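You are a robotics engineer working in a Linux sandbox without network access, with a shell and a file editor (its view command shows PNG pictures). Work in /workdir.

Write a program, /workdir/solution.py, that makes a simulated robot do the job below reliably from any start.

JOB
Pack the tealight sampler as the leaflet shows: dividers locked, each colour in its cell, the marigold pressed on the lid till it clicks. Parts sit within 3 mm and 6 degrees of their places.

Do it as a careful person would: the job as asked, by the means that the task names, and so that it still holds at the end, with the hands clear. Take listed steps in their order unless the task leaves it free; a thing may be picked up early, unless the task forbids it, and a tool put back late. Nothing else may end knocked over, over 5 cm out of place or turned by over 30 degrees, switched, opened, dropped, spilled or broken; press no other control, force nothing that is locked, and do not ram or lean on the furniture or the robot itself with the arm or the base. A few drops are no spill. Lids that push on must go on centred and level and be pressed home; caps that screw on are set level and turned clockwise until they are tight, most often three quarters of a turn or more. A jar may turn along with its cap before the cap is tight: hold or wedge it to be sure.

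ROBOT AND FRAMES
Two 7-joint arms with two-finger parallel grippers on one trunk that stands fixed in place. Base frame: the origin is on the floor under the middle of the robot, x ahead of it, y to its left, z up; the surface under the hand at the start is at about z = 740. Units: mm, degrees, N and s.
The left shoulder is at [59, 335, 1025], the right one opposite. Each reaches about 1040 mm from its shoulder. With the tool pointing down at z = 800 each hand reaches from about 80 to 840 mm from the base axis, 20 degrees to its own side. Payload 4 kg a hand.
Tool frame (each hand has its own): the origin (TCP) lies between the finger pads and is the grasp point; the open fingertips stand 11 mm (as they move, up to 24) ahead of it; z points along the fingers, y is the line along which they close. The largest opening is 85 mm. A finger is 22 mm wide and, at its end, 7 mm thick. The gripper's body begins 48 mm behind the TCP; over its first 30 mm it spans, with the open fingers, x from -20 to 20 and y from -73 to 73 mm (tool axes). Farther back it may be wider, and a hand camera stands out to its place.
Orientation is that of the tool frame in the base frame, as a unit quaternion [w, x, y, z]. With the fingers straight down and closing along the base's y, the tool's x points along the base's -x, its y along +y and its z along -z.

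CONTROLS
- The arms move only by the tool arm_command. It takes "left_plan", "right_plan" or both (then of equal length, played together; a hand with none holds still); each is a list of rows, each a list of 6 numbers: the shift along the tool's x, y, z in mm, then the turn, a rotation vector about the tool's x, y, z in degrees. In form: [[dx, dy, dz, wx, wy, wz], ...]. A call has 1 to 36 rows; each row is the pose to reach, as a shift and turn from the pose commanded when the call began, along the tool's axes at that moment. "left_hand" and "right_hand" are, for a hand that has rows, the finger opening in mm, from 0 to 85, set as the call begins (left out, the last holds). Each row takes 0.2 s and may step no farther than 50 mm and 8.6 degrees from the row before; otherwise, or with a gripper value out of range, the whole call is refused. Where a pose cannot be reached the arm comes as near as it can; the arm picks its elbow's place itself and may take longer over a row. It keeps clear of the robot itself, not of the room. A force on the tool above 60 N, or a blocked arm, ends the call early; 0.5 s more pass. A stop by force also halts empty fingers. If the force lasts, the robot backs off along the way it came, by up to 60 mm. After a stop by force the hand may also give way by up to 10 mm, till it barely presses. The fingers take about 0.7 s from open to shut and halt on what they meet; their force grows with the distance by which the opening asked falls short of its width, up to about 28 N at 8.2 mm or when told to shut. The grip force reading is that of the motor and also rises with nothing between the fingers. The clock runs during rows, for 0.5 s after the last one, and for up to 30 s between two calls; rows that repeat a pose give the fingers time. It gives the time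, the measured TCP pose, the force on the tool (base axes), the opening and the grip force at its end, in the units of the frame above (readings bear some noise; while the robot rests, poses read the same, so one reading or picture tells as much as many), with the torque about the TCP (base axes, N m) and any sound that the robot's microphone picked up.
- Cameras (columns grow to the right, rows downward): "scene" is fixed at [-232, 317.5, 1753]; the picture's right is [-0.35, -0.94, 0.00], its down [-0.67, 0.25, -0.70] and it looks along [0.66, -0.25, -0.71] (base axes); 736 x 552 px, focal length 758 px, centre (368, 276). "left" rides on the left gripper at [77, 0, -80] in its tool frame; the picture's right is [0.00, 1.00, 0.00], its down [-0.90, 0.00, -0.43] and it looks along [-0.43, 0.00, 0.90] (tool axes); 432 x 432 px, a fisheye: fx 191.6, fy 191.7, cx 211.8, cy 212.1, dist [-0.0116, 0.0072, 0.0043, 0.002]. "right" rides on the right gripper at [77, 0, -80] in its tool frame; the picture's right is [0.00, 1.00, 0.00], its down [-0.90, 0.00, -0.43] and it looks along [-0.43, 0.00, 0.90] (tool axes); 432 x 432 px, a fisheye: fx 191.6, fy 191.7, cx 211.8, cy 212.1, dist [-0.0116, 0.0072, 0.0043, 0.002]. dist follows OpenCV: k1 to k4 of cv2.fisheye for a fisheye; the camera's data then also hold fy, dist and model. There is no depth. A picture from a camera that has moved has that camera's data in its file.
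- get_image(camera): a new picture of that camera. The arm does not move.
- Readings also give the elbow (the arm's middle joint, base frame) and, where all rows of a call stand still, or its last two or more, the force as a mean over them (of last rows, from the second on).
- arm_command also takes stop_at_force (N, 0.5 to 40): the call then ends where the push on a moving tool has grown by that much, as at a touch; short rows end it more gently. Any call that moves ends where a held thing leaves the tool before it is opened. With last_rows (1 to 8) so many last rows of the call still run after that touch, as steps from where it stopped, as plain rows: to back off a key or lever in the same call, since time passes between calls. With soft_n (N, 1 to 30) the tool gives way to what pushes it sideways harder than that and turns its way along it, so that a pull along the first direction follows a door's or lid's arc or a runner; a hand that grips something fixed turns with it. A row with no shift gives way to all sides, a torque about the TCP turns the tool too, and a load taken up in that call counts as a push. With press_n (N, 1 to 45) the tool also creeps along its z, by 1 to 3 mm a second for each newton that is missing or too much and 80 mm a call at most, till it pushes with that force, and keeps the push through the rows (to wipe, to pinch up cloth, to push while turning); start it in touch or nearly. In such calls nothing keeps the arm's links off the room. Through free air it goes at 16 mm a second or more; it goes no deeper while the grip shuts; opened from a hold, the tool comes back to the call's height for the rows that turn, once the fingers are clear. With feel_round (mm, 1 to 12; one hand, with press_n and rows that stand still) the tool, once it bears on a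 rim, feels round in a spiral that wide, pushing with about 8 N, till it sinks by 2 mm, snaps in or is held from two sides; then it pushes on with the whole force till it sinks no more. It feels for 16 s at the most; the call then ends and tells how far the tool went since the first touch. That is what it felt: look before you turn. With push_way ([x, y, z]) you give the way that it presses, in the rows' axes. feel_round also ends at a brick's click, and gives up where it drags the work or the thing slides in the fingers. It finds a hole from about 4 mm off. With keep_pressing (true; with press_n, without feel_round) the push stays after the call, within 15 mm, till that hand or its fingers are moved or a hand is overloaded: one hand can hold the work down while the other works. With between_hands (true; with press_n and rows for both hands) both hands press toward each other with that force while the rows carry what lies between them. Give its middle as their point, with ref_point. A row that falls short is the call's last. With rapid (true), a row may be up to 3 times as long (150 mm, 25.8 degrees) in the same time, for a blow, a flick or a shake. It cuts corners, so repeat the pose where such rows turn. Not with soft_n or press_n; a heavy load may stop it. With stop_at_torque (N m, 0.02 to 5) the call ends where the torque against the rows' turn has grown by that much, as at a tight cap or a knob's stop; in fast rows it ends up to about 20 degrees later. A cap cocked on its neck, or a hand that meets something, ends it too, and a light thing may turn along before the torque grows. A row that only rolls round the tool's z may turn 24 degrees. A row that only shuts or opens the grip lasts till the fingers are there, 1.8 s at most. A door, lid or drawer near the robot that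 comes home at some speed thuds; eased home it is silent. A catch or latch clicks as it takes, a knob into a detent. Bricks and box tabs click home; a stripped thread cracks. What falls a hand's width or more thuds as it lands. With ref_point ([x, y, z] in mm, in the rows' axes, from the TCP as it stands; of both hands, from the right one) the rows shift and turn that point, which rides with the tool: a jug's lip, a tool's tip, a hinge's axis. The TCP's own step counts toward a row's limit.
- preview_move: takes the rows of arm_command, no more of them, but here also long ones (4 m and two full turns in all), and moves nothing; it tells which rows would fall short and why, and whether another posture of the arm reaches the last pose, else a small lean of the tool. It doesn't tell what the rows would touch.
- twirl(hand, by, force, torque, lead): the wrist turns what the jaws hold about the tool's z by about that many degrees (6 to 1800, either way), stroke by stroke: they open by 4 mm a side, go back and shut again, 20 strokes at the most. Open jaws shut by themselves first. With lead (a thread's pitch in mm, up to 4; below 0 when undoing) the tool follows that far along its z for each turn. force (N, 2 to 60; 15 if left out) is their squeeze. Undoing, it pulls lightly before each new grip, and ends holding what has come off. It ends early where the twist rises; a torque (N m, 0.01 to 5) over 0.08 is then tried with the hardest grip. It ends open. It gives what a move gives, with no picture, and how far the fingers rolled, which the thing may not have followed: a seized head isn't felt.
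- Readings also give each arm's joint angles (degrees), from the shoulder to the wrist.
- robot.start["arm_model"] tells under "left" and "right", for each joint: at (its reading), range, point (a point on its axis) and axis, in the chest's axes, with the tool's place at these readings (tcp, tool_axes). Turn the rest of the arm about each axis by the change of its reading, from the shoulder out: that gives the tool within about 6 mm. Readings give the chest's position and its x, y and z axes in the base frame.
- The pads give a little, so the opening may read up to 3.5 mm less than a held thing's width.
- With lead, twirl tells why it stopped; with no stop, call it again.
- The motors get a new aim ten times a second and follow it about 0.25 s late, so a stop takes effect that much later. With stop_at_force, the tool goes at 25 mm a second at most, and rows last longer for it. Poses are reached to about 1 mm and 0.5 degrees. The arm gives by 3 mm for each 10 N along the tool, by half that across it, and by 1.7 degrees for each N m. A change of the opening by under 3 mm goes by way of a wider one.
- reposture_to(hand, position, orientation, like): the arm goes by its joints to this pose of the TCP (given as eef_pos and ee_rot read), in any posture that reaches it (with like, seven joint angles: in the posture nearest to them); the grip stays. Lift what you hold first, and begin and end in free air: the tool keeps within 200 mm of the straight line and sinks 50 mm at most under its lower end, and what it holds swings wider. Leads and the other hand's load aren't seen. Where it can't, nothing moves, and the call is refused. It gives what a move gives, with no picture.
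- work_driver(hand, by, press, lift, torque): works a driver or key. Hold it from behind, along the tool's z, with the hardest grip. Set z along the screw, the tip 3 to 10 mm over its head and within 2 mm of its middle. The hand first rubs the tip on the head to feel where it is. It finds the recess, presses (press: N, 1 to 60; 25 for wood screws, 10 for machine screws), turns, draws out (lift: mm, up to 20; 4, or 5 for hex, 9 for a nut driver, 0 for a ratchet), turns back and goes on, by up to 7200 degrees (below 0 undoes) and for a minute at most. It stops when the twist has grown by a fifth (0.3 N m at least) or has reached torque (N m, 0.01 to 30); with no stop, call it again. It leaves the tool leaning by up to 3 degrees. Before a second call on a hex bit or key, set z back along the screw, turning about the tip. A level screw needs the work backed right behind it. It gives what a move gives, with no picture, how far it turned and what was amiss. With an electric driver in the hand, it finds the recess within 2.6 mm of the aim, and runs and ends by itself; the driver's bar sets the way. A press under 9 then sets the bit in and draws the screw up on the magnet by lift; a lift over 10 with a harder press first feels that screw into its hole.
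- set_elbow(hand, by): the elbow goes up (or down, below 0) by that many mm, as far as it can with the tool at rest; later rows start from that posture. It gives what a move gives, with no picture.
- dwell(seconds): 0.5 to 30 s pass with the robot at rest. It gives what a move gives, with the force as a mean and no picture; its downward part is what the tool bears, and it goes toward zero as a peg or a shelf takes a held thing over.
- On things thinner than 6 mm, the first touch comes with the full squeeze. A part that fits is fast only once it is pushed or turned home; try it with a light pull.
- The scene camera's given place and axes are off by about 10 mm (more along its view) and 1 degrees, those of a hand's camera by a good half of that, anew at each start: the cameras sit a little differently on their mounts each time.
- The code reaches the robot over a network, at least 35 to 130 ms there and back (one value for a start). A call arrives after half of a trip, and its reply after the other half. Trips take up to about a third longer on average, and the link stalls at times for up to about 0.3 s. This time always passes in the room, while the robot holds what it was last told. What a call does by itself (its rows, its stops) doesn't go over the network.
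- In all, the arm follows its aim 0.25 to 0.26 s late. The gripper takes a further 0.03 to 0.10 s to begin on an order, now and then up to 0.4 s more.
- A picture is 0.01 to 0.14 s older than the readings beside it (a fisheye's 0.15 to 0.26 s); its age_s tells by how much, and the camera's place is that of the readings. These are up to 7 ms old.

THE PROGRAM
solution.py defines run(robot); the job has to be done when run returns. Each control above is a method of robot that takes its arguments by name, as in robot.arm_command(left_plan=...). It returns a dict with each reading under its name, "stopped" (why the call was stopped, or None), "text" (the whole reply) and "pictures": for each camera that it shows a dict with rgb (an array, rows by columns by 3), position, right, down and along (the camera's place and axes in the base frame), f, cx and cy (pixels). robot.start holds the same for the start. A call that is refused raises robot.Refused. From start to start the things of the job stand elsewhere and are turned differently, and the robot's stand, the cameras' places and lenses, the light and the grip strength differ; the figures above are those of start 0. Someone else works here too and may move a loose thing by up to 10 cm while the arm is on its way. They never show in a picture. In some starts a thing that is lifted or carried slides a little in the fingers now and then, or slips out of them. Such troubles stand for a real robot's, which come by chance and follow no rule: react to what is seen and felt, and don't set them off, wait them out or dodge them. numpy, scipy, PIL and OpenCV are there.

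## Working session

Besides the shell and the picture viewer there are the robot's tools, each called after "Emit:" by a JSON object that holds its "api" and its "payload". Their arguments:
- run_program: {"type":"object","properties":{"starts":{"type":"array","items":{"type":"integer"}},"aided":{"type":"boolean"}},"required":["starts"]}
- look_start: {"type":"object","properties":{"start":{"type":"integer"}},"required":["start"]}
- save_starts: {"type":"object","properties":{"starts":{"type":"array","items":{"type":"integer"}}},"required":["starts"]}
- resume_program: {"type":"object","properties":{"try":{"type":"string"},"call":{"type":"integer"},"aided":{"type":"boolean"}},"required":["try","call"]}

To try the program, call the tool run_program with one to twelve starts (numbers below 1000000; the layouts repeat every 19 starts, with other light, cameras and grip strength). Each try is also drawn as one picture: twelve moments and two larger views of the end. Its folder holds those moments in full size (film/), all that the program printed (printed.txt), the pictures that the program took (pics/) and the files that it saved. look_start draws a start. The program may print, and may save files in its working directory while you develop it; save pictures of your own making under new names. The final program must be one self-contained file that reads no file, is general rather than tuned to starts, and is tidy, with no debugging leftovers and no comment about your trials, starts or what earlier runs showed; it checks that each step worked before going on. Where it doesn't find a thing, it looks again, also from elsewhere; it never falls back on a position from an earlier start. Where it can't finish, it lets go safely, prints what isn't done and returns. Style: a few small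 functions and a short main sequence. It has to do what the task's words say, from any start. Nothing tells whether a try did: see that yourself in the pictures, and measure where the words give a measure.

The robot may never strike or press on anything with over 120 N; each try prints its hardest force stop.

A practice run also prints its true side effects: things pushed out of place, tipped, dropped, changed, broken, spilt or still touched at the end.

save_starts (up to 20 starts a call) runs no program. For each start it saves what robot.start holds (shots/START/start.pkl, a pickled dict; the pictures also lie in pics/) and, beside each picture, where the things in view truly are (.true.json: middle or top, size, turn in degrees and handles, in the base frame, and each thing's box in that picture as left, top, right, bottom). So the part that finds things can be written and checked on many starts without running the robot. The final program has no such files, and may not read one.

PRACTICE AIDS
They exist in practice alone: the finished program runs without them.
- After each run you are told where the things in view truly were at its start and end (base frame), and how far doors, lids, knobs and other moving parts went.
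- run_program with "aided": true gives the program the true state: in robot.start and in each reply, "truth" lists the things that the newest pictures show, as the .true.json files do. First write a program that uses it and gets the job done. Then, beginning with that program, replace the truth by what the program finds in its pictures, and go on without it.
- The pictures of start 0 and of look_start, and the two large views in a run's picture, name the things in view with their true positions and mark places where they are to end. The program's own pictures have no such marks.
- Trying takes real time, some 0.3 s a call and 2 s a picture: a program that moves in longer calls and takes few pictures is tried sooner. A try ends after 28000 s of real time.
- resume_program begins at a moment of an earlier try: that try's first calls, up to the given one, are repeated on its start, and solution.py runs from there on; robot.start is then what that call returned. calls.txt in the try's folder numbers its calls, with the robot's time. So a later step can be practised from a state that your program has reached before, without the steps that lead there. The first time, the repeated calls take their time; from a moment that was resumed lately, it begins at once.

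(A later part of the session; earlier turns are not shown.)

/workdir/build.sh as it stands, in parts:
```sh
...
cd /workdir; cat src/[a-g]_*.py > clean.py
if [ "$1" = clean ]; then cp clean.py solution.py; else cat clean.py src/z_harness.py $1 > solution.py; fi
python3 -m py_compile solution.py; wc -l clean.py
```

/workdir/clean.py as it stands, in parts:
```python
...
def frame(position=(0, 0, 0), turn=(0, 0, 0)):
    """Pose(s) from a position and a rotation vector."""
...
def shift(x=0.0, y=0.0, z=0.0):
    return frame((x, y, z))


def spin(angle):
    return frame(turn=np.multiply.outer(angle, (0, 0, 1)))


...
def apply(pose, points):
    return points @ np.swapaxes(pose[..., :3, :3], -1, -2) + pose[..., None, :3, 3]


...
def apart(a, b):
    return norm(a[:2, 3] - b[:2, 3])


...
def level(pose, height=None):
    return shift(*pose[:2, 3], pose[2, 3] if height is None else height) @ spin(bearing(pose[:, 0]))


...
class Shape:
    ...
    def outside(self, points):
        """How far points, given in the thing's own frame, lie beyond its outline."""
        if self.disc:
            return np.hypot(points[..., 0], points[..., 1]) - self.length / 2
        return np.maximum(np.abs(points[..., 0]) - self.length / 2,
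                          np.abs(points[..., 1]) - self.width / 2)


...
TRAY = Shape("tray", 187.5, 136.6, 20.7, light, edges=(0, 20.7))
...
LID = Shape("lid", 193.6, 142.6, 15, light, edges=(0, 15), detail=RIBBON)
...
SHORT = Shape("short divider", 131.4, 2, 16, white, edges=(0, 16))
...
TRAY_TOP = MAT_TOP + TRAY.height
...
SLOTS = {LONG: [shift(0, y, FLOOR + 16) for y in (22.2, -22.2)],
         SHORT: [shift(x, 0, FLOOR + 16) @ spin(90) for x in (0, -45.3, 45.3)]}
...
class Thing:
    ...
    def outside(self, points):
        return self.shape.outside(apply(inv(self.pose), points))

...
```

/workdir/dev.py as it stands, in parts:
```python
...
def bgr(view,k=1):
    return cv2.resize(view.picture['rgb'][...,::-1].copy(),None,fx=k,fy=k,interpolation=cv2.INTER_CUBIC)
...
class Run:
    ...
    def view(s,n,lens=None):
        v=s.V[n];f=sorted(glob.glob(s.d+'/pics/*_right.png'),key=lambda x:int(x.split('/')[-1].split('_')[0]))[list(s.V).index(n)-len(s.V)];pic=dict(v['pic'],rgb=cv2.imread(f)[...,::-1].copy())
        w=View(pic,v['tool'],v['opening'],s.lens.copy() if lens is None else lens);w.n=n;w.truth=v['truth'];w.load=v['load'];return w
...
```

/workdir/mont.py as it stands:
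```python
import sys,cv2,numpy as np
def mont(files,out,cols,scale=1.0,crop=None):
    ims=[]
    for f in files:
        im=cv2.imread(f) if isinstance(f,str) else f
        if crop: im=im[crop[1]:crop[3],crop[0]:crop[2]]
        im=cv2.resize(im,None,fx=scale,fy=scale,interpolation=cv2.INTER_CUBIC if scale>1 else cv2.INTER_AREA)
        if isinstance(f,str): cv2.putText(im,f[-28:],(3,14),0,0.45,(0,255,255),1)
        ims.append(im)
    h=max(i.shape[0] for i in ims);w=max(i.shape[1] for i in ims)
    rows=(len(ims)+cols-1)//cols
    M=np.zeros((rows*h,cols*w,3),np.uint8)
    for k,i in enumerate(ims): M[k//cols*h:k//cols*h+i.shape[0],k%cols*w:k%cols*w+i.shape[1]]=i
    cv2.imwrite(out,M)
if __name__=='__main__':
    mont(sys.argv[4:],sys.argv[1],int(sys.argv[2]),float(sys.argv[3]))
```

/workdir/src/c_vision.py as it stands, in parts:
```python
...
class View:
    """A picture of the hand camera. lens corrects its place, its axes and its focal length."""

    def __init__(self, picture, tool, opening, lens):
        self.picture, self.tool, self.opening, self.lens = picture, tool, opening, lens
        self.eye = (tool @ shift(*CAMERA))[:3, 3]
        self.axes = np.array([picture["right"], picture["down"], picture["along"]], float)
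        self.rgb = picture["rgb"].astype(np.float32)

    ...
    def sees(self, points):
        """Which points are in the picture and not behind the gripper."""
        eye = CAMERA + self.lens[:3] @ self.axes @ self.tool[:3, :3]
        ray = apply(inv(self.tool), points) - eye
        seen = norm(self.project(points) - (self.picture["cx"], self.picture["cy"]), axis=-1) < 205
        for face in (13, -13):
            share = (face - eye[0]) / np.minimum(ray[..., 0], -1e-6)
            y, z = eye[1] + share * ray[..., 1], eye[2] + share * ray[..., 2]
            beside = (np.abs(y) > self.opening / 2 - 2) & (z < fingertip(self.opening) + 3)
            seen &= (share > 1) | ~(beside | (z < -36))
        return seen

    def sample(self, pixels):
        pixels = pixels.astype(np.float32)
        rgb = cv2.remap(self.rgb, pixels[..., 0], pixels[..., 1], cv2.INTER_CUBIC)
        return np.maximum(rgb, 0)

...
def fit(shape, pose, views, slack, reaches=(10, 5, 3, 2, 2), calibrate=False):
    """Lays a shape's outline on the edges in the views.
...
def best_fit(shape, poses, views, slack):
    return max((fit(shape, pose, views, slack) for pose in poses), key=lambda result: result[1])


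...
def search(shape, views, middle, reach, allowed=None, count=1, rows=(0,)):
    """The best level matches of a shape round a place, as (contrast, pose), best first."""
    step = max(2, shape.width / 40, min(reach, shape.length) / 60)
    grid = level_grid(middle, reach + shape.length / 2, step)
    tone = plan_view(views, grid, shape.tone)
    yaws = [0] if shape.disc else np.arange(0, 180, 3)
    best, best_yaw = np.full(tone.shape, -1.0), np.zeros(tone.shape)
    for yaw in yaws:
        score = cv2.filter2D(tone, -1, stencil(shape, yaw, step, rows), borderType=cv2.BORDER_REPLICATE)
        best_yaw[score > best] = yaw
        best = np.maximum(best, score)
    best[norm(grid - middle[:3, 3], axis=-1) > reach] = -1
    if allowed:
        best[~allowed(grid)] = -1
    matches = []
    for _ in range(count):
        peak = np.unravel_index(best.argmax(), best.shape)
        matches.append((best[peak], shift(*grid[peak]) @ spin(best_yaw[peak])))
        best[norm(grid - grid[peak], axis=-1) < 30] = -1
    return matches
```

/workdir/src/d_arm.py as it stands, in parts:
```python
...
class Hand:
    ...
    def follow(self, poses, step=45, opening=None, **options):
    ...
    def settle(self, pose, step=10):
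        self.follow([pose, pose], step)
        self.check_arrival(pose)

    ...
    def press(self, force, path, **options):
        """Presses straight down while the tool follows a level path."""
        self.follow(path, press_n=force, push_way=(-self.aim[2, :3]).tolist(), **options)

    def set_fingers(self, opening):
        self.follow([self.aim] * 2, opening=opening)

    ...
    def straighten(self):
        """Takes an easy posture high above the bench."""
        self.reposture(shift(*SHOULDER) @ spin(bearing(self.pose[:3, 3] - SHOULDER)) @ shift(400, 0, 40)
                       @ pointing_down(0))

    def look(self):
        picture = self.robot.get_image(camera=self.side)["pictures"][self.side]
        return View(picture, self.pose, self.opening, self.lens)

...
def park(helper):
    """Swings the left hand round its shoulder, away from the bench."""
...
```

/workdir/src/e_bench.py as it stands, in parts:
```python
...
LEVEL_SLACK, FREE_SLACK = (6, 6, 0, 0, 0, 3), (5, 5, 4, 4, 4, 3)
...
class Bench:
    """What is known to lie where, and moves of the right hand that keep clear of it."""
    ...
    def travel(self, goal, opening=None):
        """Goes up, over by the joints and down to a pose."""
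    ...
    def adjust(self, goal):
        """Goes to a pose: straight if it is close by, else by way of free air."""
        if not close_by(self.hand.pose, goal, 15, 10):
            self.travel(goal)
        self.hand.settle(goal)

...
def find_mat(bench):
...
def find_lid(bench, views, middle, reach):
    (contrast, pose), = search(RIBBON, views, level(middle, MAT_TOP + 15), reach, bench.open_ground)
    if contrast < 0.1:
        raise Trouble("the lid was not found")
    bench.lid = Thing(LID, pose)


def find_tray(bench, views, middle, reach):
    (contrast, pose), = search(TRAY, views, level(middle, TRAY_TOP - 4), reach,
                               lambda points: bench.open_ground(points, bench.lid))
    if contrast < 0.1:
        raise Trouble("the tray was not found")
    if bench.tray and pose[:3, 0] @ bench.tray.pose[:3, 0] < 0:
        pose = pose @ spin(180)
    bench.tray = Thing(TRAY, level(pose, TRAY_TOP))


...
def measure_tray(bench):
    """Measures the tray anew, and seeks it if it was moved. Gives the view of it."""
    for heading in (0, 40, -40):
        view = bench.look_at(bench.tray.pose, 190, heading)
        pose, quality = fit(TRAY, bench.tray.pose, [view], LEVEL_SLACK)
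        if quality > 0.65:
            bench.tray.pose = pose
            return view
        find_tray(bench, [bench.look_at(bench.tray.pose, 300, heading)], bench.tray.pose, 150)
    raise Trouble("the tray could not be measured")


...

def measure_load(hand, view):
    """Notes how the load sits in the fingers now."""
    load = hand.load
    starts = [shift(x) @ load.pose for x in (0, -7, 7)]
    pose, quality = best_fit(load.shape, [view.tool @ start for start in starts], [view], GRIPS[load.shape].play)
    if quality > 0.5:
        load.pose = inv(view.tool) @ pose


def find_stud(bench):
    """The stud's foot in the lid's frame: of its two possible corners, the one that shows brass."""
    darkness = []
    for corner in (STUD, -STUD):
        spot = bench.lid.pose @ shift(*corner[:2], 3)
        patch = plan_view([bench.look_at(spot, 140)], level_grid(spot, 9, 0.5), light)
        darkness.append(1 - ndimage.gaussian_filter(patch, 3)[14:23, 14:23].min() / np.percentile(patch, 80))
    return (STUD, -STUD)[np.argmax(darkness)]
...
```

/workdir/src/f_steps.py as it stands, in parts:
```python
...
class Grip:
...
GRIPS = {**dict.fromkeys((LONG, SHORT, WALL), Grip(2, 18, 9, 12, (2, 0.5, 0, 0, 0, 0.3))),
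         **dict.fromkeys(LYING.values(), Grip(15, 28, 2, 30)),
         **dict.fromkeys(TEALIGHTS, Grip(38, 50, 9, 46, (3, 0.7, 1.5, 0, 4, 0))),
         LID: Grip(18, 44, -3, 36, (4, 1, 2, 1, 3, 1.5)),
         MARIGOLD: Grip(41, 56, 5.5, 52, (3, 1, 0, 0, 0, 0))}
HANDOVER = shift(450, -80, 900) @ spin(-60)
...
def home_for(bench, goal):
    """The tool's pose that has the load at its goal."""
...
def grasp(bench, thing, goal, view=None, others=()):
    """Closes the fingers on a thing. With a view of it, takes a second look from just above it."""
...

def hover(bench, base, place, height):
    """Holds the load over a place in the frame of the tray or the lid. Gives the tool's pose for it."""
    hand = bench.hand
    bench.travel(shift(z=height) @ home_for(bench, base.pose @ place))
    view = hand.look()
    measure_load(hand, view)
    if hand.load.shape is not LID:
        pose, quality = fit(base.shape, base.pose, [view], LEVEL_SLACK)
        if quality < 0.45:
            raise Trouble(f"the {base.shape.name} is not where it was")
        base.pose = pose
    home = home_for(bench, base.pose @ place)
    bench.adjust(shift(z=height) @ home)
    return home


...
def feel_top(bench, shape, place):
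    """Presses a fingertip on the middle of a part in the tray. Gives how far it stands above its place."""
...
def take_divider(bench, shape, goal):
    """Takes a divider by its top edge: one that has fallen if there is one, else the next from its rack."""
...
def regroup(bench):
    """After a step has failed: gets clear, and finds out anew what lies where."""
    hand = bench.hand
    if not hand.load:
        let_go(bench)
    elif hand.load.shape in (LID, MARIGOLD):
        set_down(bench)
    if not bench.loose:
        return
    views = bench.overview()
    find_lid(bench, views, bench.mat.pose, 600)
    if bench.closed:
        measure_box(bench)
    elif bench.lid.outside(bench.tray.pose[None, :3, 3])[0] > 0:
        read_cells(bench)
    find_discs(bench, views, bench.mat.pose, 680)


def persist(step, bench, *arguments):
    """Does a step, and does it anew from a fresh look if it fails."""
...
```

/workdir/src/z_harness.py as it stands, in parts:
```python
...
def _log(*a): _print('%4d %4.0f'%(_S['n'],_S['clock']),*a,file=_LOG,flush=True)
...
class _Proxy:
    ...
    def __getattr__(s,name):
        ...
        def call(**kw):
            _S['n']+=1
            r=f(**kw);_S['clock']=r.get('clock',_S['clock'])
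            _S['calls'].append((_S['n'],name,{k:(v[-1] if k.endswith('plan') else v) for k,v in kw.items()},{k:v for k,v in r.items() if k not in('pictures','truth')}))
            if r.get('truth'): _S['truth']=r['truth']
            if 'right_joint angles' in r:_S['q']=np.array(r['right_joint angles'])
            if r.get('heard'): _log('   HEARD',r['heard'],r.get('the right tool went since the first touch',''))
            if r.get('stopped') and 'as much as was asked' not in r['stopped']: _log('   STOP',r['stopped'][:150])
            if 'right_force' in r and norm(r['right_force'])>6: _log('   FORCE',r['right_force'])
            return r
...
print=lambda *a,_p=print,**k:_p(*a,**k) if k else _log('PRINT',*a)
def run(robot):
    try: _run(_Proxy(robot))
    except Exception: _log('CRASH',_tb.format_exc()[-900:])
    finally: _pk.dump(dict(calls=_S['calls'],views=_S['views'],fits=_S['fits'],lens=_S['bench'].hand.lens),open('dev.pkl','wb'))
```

View /workdir/runs/022_start3/film.png

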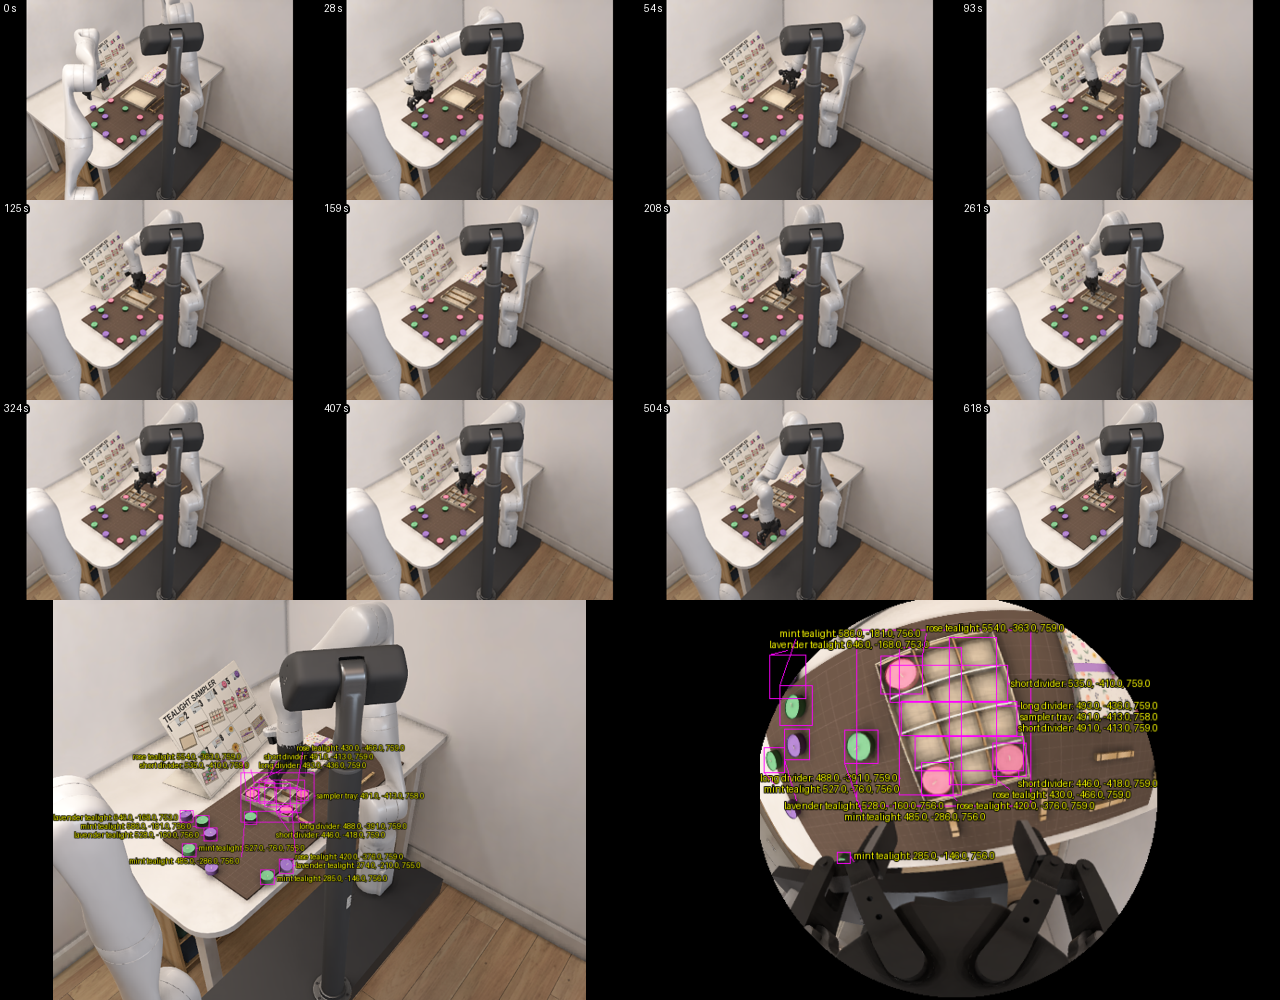

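```bash
cd /workdir && python3 - <<'E'
from dev import *
R=Run('022_start3')
print([n for n in R.V if 225<n<256])
mont([bgr(R.view(n)) for n in (230,236,243,245,247,249)],'m.png',3,1.0)
for c in R.D['calls']:
    if 230<c[0]<243 and c[1]=='arm_command': print(c[0],c[2],c[3]['right_eef_pos'],c[3]['right_finger_gap'],c[3]['right_grip_force'],c[3]['right_force'])
E
```

```text
[226, 228, 230, 236, 243, 245, 247, 249, 251, 255]
231 {'right_plan': [-0.6747423284269871, 0.3113710534167069, -0.3301011170467518, 0.04641172494046368, 0.07603464384331608, -0.05008589165672256]} [328.1, -84.0, 795.9] 50.0 0.0 [-0.9, -0.3, -0.7]
232 {'stop_at_force': 3, 'right_plan': [1.3805250999358236, 0.41515548251658174, 18.64237737724693, 0.05040613351913809, 0.030405137007386812, -0.05026241424969806]} [327.7, -85.2, 778.4] 50.0 0.0 [1.0, -0.5, 0.0]
233 {'right_hand': 0.0, 'right_plan': [-2.842170943040401e-14, 0.0, -2.2737367544323206e-13, 2.4860866443530294e-17, -1.5370861089556979e-15, 2.9743404955987013e-15]} [327.6, -85.3, 778.4] 37.5 26.8 [-0.2, -0.8, 0.6]
234 {'right_plan': [-1.5335883546091793, -0.02304766895176158, -17.934535833512996, -3.6652850924863916e-16, 1.6080822738141585e-15, -7.39864068544053e-16]} [328.4, -85.6, 796.2] 37.5 27.3 [1.4, 0.0, 0.0]
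235 {'right_plan': [168.16266578741346, 400.66420685868735, -27.10932283368402, 0.23237672506370638, -0.13600576043242607, 4.071457016683242]} [565.9, -450.7, 808.5] 37.5 26.6 [-1.4, 0.0, 0.6]
237 {'right_plan': [-0.5811965526961558, 0.6272007037422327, 0.4402669359488982, -0.19763396363798053, 1.0748993717343245, 0.011569344765622066]} [565.1, -451.0, 807.7] 37.5 26.8 [0.5, -0.1, -0.1]
238 {'stop_at_force': 3, 'right_plan': [0.6495403457577709, 0.11894140031063216, 13.92029943356954, 0.02897073006688254, 0.0616858807291366, 0.0890663175173525]} [564.8, -450.6, 796.5] 37.5 27.4 [-1.0, 0.0, 0.8]
239 {'right_plan': [-203.87296869991138, 361.6401522523405, -178.5501891246039, -0.35328947327991633, 19.11313364139492, 6.207793015152652]} [426.5, -815.3, 982.3] 0.2 20.0 [-1.1, -1.5, -0.1]
240 {'right_hand': 10.2, 'right_plan': [-2.2737367544323206e-13, -2.2737367544323206e-13, 0.0, -4.096560738443046e-17, -3.0624117670748013e-15, 8.562586515054682e-17]} [428.2, -813.5, 982.3] 10.1 0.0 [-0.3, 0.1, 0.7]
241 {'right_plan': [0.0, 2.2737367544323206e-13, 0.0, 7.686024544487572e-18, 2.1837286839846788e-15, -6.198267420531846e-18]} [428.2, -813.5, 982.2] 10.1 0.1 [-0.9, 0.5, -0.6]
242 {'right_hand': 85.0, 'right_plan': [-11.035399018572434, 16.341767502717403, -11.913848807264458, -0.7457843001629418, 0.5224034156744054, -0.46315283479672575]} [415.1, -830.5, 990.6] 85.3 0.0 [-0.1, 0.4, 0.9]
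```

View /workdir/m.png

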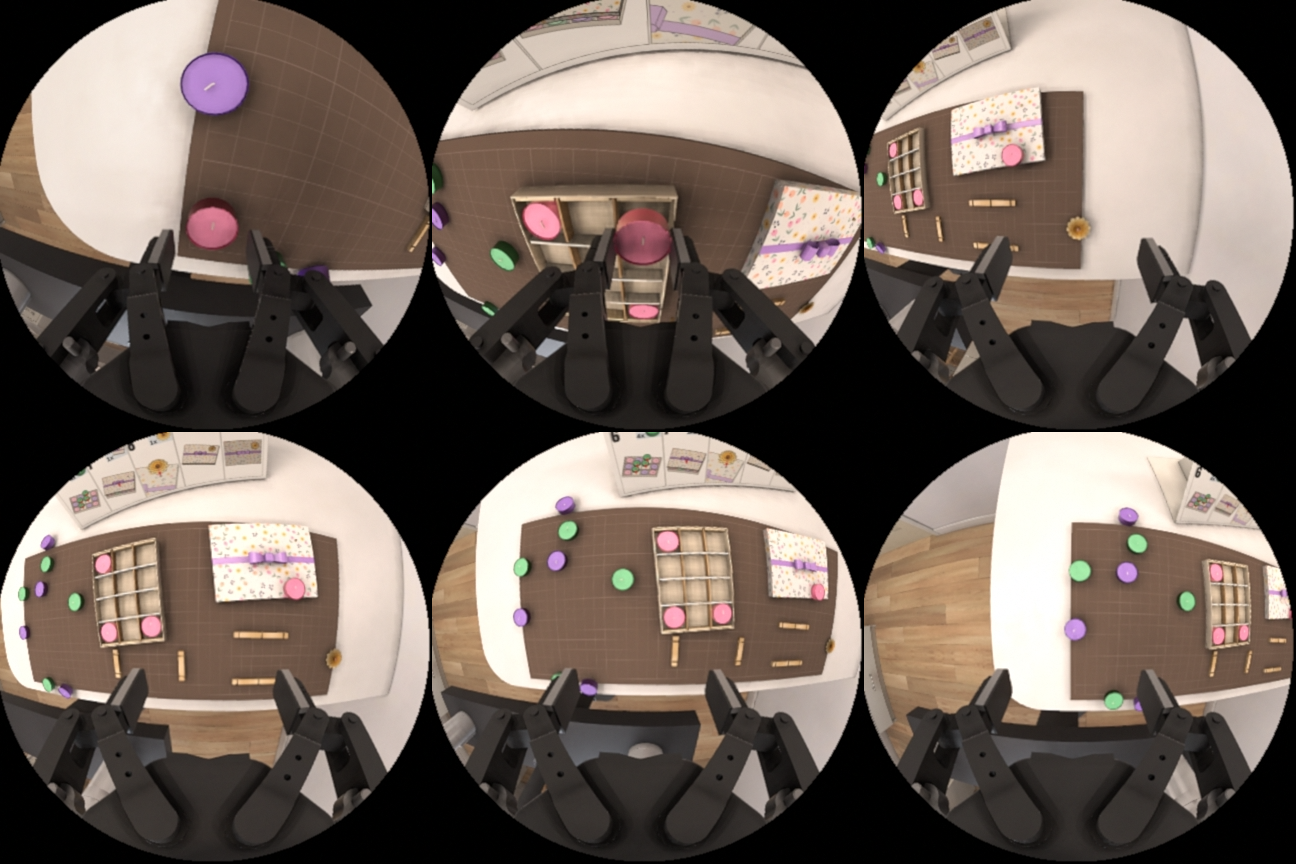

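```bash
cd /workdir && python3 - <<'E'
from dev import *
R=Run('022_start2')
for c in R.D['calls']:
    if c[0] in (32,33,34,50,51,52,68,69,70,86,87,88,104,105,106,119,120,121,134,135,136) and c[1]=='arm_command': print(c[0],c[2].get('press_n'),c[3]['right_eef_pos'],c[3]['right_finger_gap'],c[3]['right_force'],c[3]['right_ft_torque'],c[3]['clock'])
for n in (92,103,116,118,131,133,140):
    print(n,[(t['name'][:5],t['centre'],t['yaw'],t['tilt']) for t in R.V[n]['truth'] if 'tealight' not in t['name'] and t['centre'][0]>400])
print(R.V[103]['truth'][0])
mont([bgr(R.view(n),3)[150:900,250:1050] for n in (103,140)],'m.png',2,1.0)
E
```

```text
32 None [430.4, -450.3, 810.3] 2.2 [-0.5, 0.7, -0.5] [-0.02, 0.0, 0.01] 88.6
33 2.5 [430.8, -449.8, 786.4] 2.2 [0.4, 0.3, 0.6] [-0.02, 0.0, 0.0] 95.5
34 10 [430.8, -450.4, 783.3] 2.2 [-0.4, 0.8, 10.8] [0.06, -0.01, 0.02] 98.5
50 None [474.6, -449.5, 810.3] 2.0 [0.1, -0.5, 0.6] [-0.01, -0.02, 0.01] 128.2
51 2.5 [474.8, -449.2, 783.5] 2.0 [-0.7, -0.2, 3.6] [0.18, -0.01, 0.01] 135.3
52 10 [475.2, -449.3, 783.4] 2.0 [-1.0, 0.0, 9.5] [0.12, 0.05, 0.0] 138.3
68 None [453.3, -449.4, 809.6] 2.1 [-0.4, 0.3, 0.8] [0.02, 0.02, -0.01] 170.4
69 2.5 [453.2, -449.3, 782.7] 2.1 [-1.3, 0.3, 2.2] [0.01, -0.02, 0.03] 177.4
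70 10 [453.7, -449.3, 782.7] 2.1 [-2.7, 0.3, 9.8] [0.01, -0.02, 0.01] 180.4
86 None [453.7, -494.9, 808.3] 1.9 [0.0, 0.5, 0.5] [-0.02, 0.01, -0.01] 206.3
87 2.5 [454.0, -495.5, 781.9] 1.9 [0.4, -0.4, 1.7] [-0.03, 0.12, 0.04] 213.3
88 10 [454.4, -495.4, 781.8] 1.9 [-2.7, 0.0, 11.0] [0.03, 0.15, 0.01] 216.3
104 None [453.3, -406.2, 808.8] 2.1 [0.7, 0.8, -0.4] [0.0, 0.02, -0.01] 244.1
105 2.5 [453.3, -406.5, 788.5] 2.1 [0.6, -0.5, 2.8] [-0.01, 0.06, -0.02] 251.1
106 10 [454.0, -406.2, 788.0] 2.1 [-2.1, -0.4, 10.7] [0.0, 0.25, 0.0] 254.1
119 None [454.8, -404.7, 809.3] 2.1 [0.8, -0.4, 0.7] [-0.01, -0.02, 0.0] 285.4
120 2.5 [454.1, -404.2, 791.1] 2.1 [-0.5, 0.7, 3.3] [-0.03, -0.05, 0.01] 292.3
121 10 [454.8, -404.3, 790.7] 2.1 [-1.8, -0.1, 9.7] [0.0, -0.14, -0.02] 295.3
134 None [453.2, -400.5, 809.3] 2.1 [0.3, 0.9, 0.3] [-0.04, -0.01, 0.0] 327.6
135 2.5 [453.7, -401.5, 784.4] 2.1 [-0.9, -0.1, 0.5] [0.02, -0.06, -0.01] 334.6
136 10 [454.3, -401.6, 783.3] 2.1 [-1.3, -0.2, 7.6] [0.01, -0.09, 0.0] 337.6
92 [('sampl', [453.0, -451.0, 758.0], -89.0, 0), ('long ', [475.0, -450.0, 759.0], -89.0, 0), ('long ', [430.0, -451.0, 759.0], -89.0, 0), ('short', [453.0, -451.0, 759.0], 2.0, 2), ('short', [454.0, -495.0, 759.0], 2.0, 0)]
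103 [('sampl', [453.0, -451.0, 758.0], -89.0, 0), ('long ', [475.0, -450.0, 759.0], -89.0, 0), ('long ', [430.0, -451.0, 759.0], -89.0, 0), ('short', [453.0, -451.0, 759.0], 2.0, 2), ('short', [454.0, -495.0, 759.0], 2.0, 0), ('short', [452.0, -406.0, 785.0], 2.0, 1)]
116 [('sampl', [453.0, -450.0, 758.0], -89.0, 0), ('long ', [476.0, -449.0, 759.0], -89.0, 0), ('long ', [431.0, -450.0, 759.0], -89.0, 0), ('short', [454.0, -449.0, 759.0], 1.0, 0), ('short', [455.0, -494.0, 759.0], 1.0, 2)]
118 [('sampl', [453.0, -450.0, 758.0], -89.0, 0), ('long ', [476.0, -449.0, 759.0], -89.0, 0), ('long ', [431.0, -450.0, 759.0], -89.0, 0), ('short', [454.0, -449.0, 759.0], 1.0, 0), ('short', [455.0, -494.0, 759.0], 1.0, 2), ('short', [454.0, -403.0, 784.0], 1.0, 1)]
131 [('sampl', [453.0, -446.0, 758.0], -89.0, 0), ('long ', [476.0, -446.0, 759.0], -89.0, 0), ('long ', [431.0, -447.0, 759.0], -89.0, 0), ('short', [454.0, -446.0, 759.0], 1.0, 0), ('short', [455.0, -491.0, 759.0], 1.0, 0)]
133 [('sampl', [453.0, -446.0, 758.0], -89.0, 0), ('long ', [476.0, -446.0, 759.0], -89.0, 0), ('long ', [431.0, -447.0, 759.0], -89.0, 0), ('short', [454.0, -446.0, 759.0], 1.0, 0), ('short', [455.0, -491.0, 759.0], 1.0, 0), ('short', [453.0, -401.0, 785.0], 1.0, 1)]
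140 [('sampl', [454.0, -446.0, 758.0], -89.0, 0), ('long ', [477.0, -446.0, 759.0], -89.0, 0), ('long ', [432.0, -447.0, 759.0], -89.0, 0), ('short', [454.0, -446.0, 759.0], 1.0, 1), ('short', [455.0, -491.0, 759.0], 1.0, 2), ('short', [454.0, -402.0, 759.0], 1.0, 0)]
{'name': 'sampler tray', 'centre': [453.0, -451.0, 758.0], 'size': [188.0, 137.0, 21.0], 'yaw': -89.0, 'tilt': 0, 'foot_top_z': [748.0, 769.0]}
```

View /workdir/m.png

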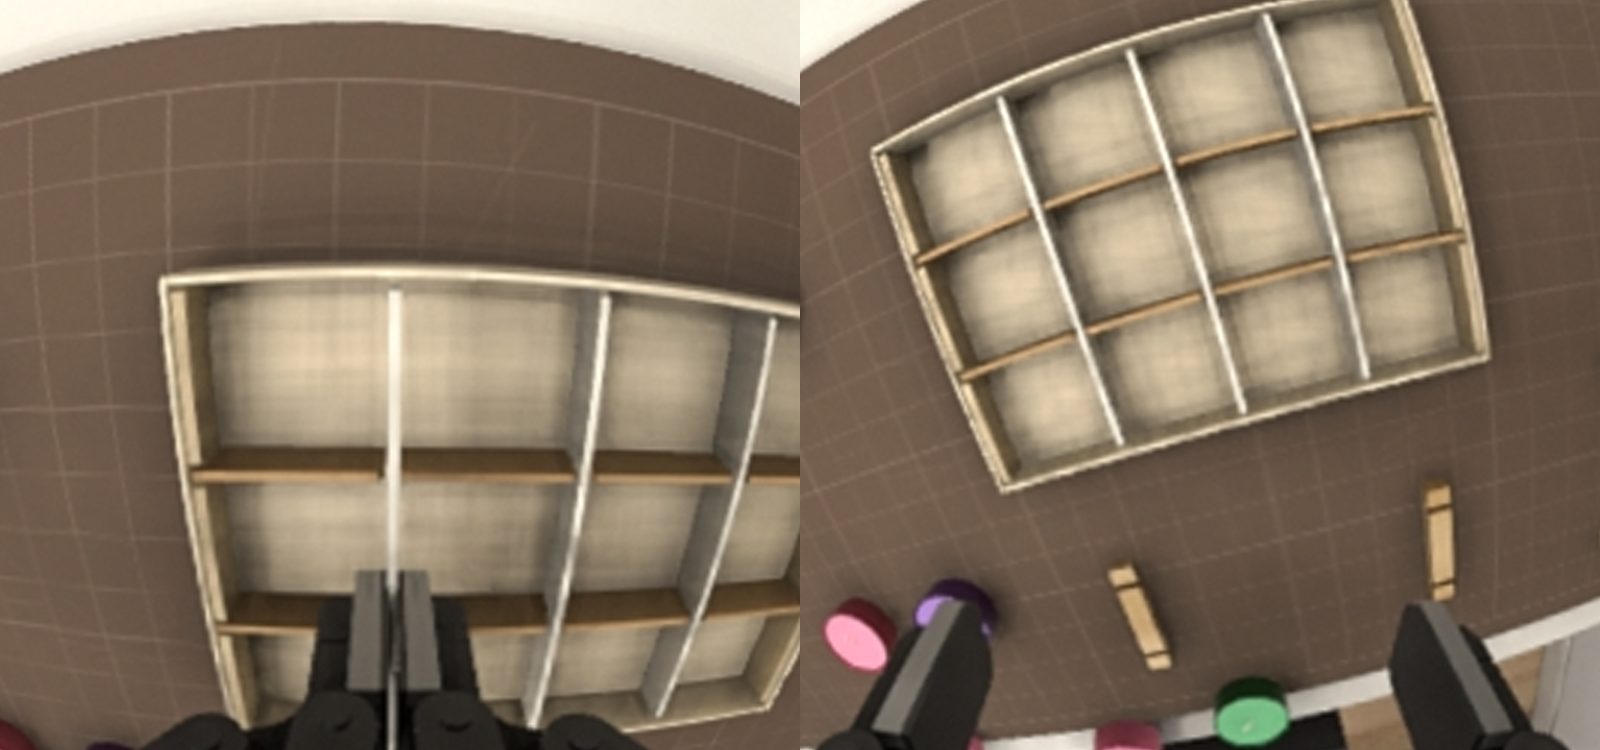

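```bash
cd /workdir && python3 - <<'E'
def sub(f,*pairs):
    s=open(f).read()
    for a,b in pairs:
        assert s.count(a)==1,(f,a,s.count(a))
        s=s.replace(a,b)
    open(f,'w').write(s)
open('ed.py','w').write('''def sub(f,*pairs):
    f='/workdir/src/'+f;s=open(f).read()
    for a,b in pairs:
        assert s.count(a)==1,(f,a,s.count(a))
        s=s.replace(a,b)
    open(f,'w').write(s)
def func(f,name,new):
    """replace a top-level def"""
    import re
    f='/workdir/src/'+f;s=open(f).read()
    m=re.search(r'^def '+name+r'\\(.*?(?=^(def |class |# ---|[A-Z_]+ =|@)|\\Z)',s,re.S|re.M);assert m,name
    s=s[:m.start()]+(new.strip('\\n')+('\\n\\n\\n' if m.end()<len(s) else '\\n') if new else '')+s[m.end():]
    open(f,'w').write(s)
''')
from ed import *
sub('c_vision.py',
("""    def __init__(self, picture, tool, opening, lens):
        self.picture, self.tool, self.opening, self.lens = picture, tool, opening, lens
""","""    def __init__(self, picture, tool, opening, lens, load=None):
        self.picture, self.tool, self.opening, self.lens, self.load = picture, tool, opening, lens, load
"""),
('not behind the gripper."""','not behind the gripper or its load."""'),
("""            seen &= (share > 1) | ~(beside | (z < -36))
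""","""            seen &= (share > 1) | ~(beside | (z < -36))
        if self.load:
            eye, ray = apply(inv(self.load.pose), eye[None])[0], ray @ self.load.pose[:3, :3]
            for depth in (0, self.load.shape.height):
                share = -(eye[2] + depth) / np.minimum(ray[..., 2:], -1e-6)
                seen &= self.load.shape.outside(eye + share * ray) > 4
"""),
("step = max(2, shape.width / 40, min(reach, shape.length) / 60)","step = max(2, shape.width / 40, min(reach, shape.length) / 60, shape.disc * reach / 200)"))
sub('d_arm.py',("return View(picture, self.pose, self.opening, self.lens)","return View(picture, self.pose, self.opening, self.lens, self.load)"))
sub('e_bench.py',
("""    if bench.tray and pose[:3, 0] @ bench.tray.pose[:3, 0] < 0:
        pose = pose @ spin(180)
    bench.tray = Thing(TRAY, level(pose, TRAY_TOP))
""","""    bench.tray = bench.tray or Thing(TRAY, pose)
    bench.tray.pose = level(pose if pose[:3, 0] @ bench.tray.pose[:3, 0] > 0 else pose @ spin(180), TRAY_TOP)
"""),
("    bench.lid = Thing(LID, pose)\n","    bench.lid = bench.lid or Thing(LID, pose)\n    bench.lid.pose = pose if pose[:3, 0] @ bench.lid.pose[:3, 0] > 0 else pose @ spin(180)\n"),
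("""        pose, quality = fit(TRAY, bench.tray.pose, [view], LEVEL_SLACK)
        if quality > 0.65:
""","""        pose, quality = fit(TRAY, bench.tray.pose, [view], LEVEL_SLACK)
        if quality > 0.7 and apart(pose, bench.tray.pose) < 10:
"""))
func('e_bench.py','measure_load','''
def measure_load(hand, view):
    """Notes if the load has slid in the fingers."""
    load, view = hand.load, View(view.picture, view.tool, view.opening, view.lens)
    expected, play = view.tool @ load.pose, GRIPS[load.shape].play
    pose, quality = fit(load.shape, expected, [view], play)
    if quality < 0.7:
        pose, quality = best_fit(load.shape, [pose] + [view.tool @ shift(x) @ load.pose for x in (-7, 7)], [view], play)
    if quality > 0.6 and (load.shape is LID or apart(pose, expected) > 2):
        load.pose = inv(view.tool) @ pose


def still_there(thing, view):
    pose, quality = fit(thing.shape, thing.pose, [view], (1, 1, 0, 0, 0, 0.3), (4, 3, 2))
    return quality > 0.5 and apart(pose, thing.pose) < 3
''')
func('f_steps.py','hover','''
def hover(bench, base, place, height):
    """Holds the load over a place in the frame of the tray or the lid. Gives the tool's pose for it."""
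    hand = bench.hand
    bench.travel(shift(z=height) @ home_for(bench, base.pose @ place))
    view = hand.look()
    if GRIPS[hand.load.shape].play:
        measure_load(hand, view)
    if hand.load.shape is not LID and not still_there(base, view):
        (measure_box if base is bench.lid else measure_tray)(bench)
    home = home_for(bench, base.pose @ place)
    bench.adjust(shift(z=height) @ home)
    return home
''')
sub('f_steps.py',("Grip(38, 50, 9, 46, (3, 0.7, 1.5, 0, 4, 0))","Grip(38, 50, 9, 46)"),("Grip(41, 56, 5.5, 52, (3, 1, 0, 0, 0, 0))","Grip(41, 56, 5.5, 52)"),
("""    if not bench.loose:
        return
    views""","""    if hand.load:
        measure_tray(bench)
    if hand.load or not bench.loose:
        return
    views"""))
sub('z_harness.py',("""            r=f(**kw);_S""","""            t0=_tm.time();r=f(**kw);_S['t_'+name[:3]]=_S.get('t_'+name[:3],0)+_tm.time()-t0;_S"""),
("    finally: _pk","    finally: _log('NOTE cpu %.0f'%_tm.process_time(),{k:round(v) for k,v in _S.items() if k[:2]=='t_'});_pk"))
E
cat > x3.py <<'E'

def sway_path(n,along,across,yaw,home):
    beats=np.arange(n)[:,None];swell=np.interp(beats,(0,3,n-6,n-1),(0,1,1,0))
    y=home[:3,1]*(1,1,0);x=np.cross(y,(0,0,1))
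    d=swell*(along*np.sin(beats*np.pi/6)*x+across*np.sin(beats*np.pi/2.5)*y)
    c=shift(*home[:3,3])
    return frame(d)@c@spin((swell*yaw*np.sin(beats*np.pi/3.7))[:,0])@inv(c)
def _run(robot):
    bench=Bench(robot);hand=bench.hand
    park(bench.helper);find_mat(bench);hand.straighten();persist(survey,bench)
    for shape,slots in SLOTS.items():
        for slot in slots[:2]: persist(lock_divider,bench,shape,slot)
    slot=SLOTS[SHORT][2];rng=np.random.default_rng(int(bench.tray.pose[0,3]))
    take_divider(bench,SHORT,bench.tray.pose@slot)
    for k in range(12):
        mode=k%3
        if mode==0: off=rng.uniform(-1,1,3)*(1.5,1.2,1.0)
        home=hover(bench,bench.tray,slot,27);c=bench.tray.pose@slot
        home=c@shift(*off[:2])@spin(off[2])@inv(c)@home
        hand.settle(shift(z=22)@home);L=[];left=lambda:L.append(round(hand.pose[2,3]-home[2,3],1))
        if mode==0: hand.press(2.5,sway_path(28,3,1.3,0,home)@hand.aim)
        if mode==1: hand.press(2.5,sway_path(28,3,1.3,1.5,home)@hand.aim)
        if mode==2: hand.press(1.5,sway_path(28,3,2.2,1.0,home)@hand.aim)
        left()
        if L[0]>12:
            _log('NOTE',k,mode,off,L);hand.follow([shift(z=27)@home]);measure_tray(bench);continue
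        if L[0]>2.5:
            hand.load=None;hand.set_fingers(12);hand.follow([shift(z=20)@hand.aim],step=10)
            L.append(round(feel_top(bench,SHORT,slot),1))
            if L[-1]>2:
                z=hand.pose[2,3];hand.press(5,sway_path(16,1.5,1.5,0,home)@hand.aim);L.append(round(L[-1]+hand.pose[2,3]-z,1))
            hand.follow([shift(z=20)@hand.aim],step=10)
            v=measure_tray(bench);grasp(bench,Thing(SHORT,shift(z=max(L[-1],0))@bench.tray.pose@slot),bench.tray.pose@slot)
        _log('NOTE',k,mode,off,L)
        hand.follow([shift(z=27)@hand.aim],step=6);measure_tray(bench)
E
./build.sh x3.py
```

```text
1237 clean.py
```

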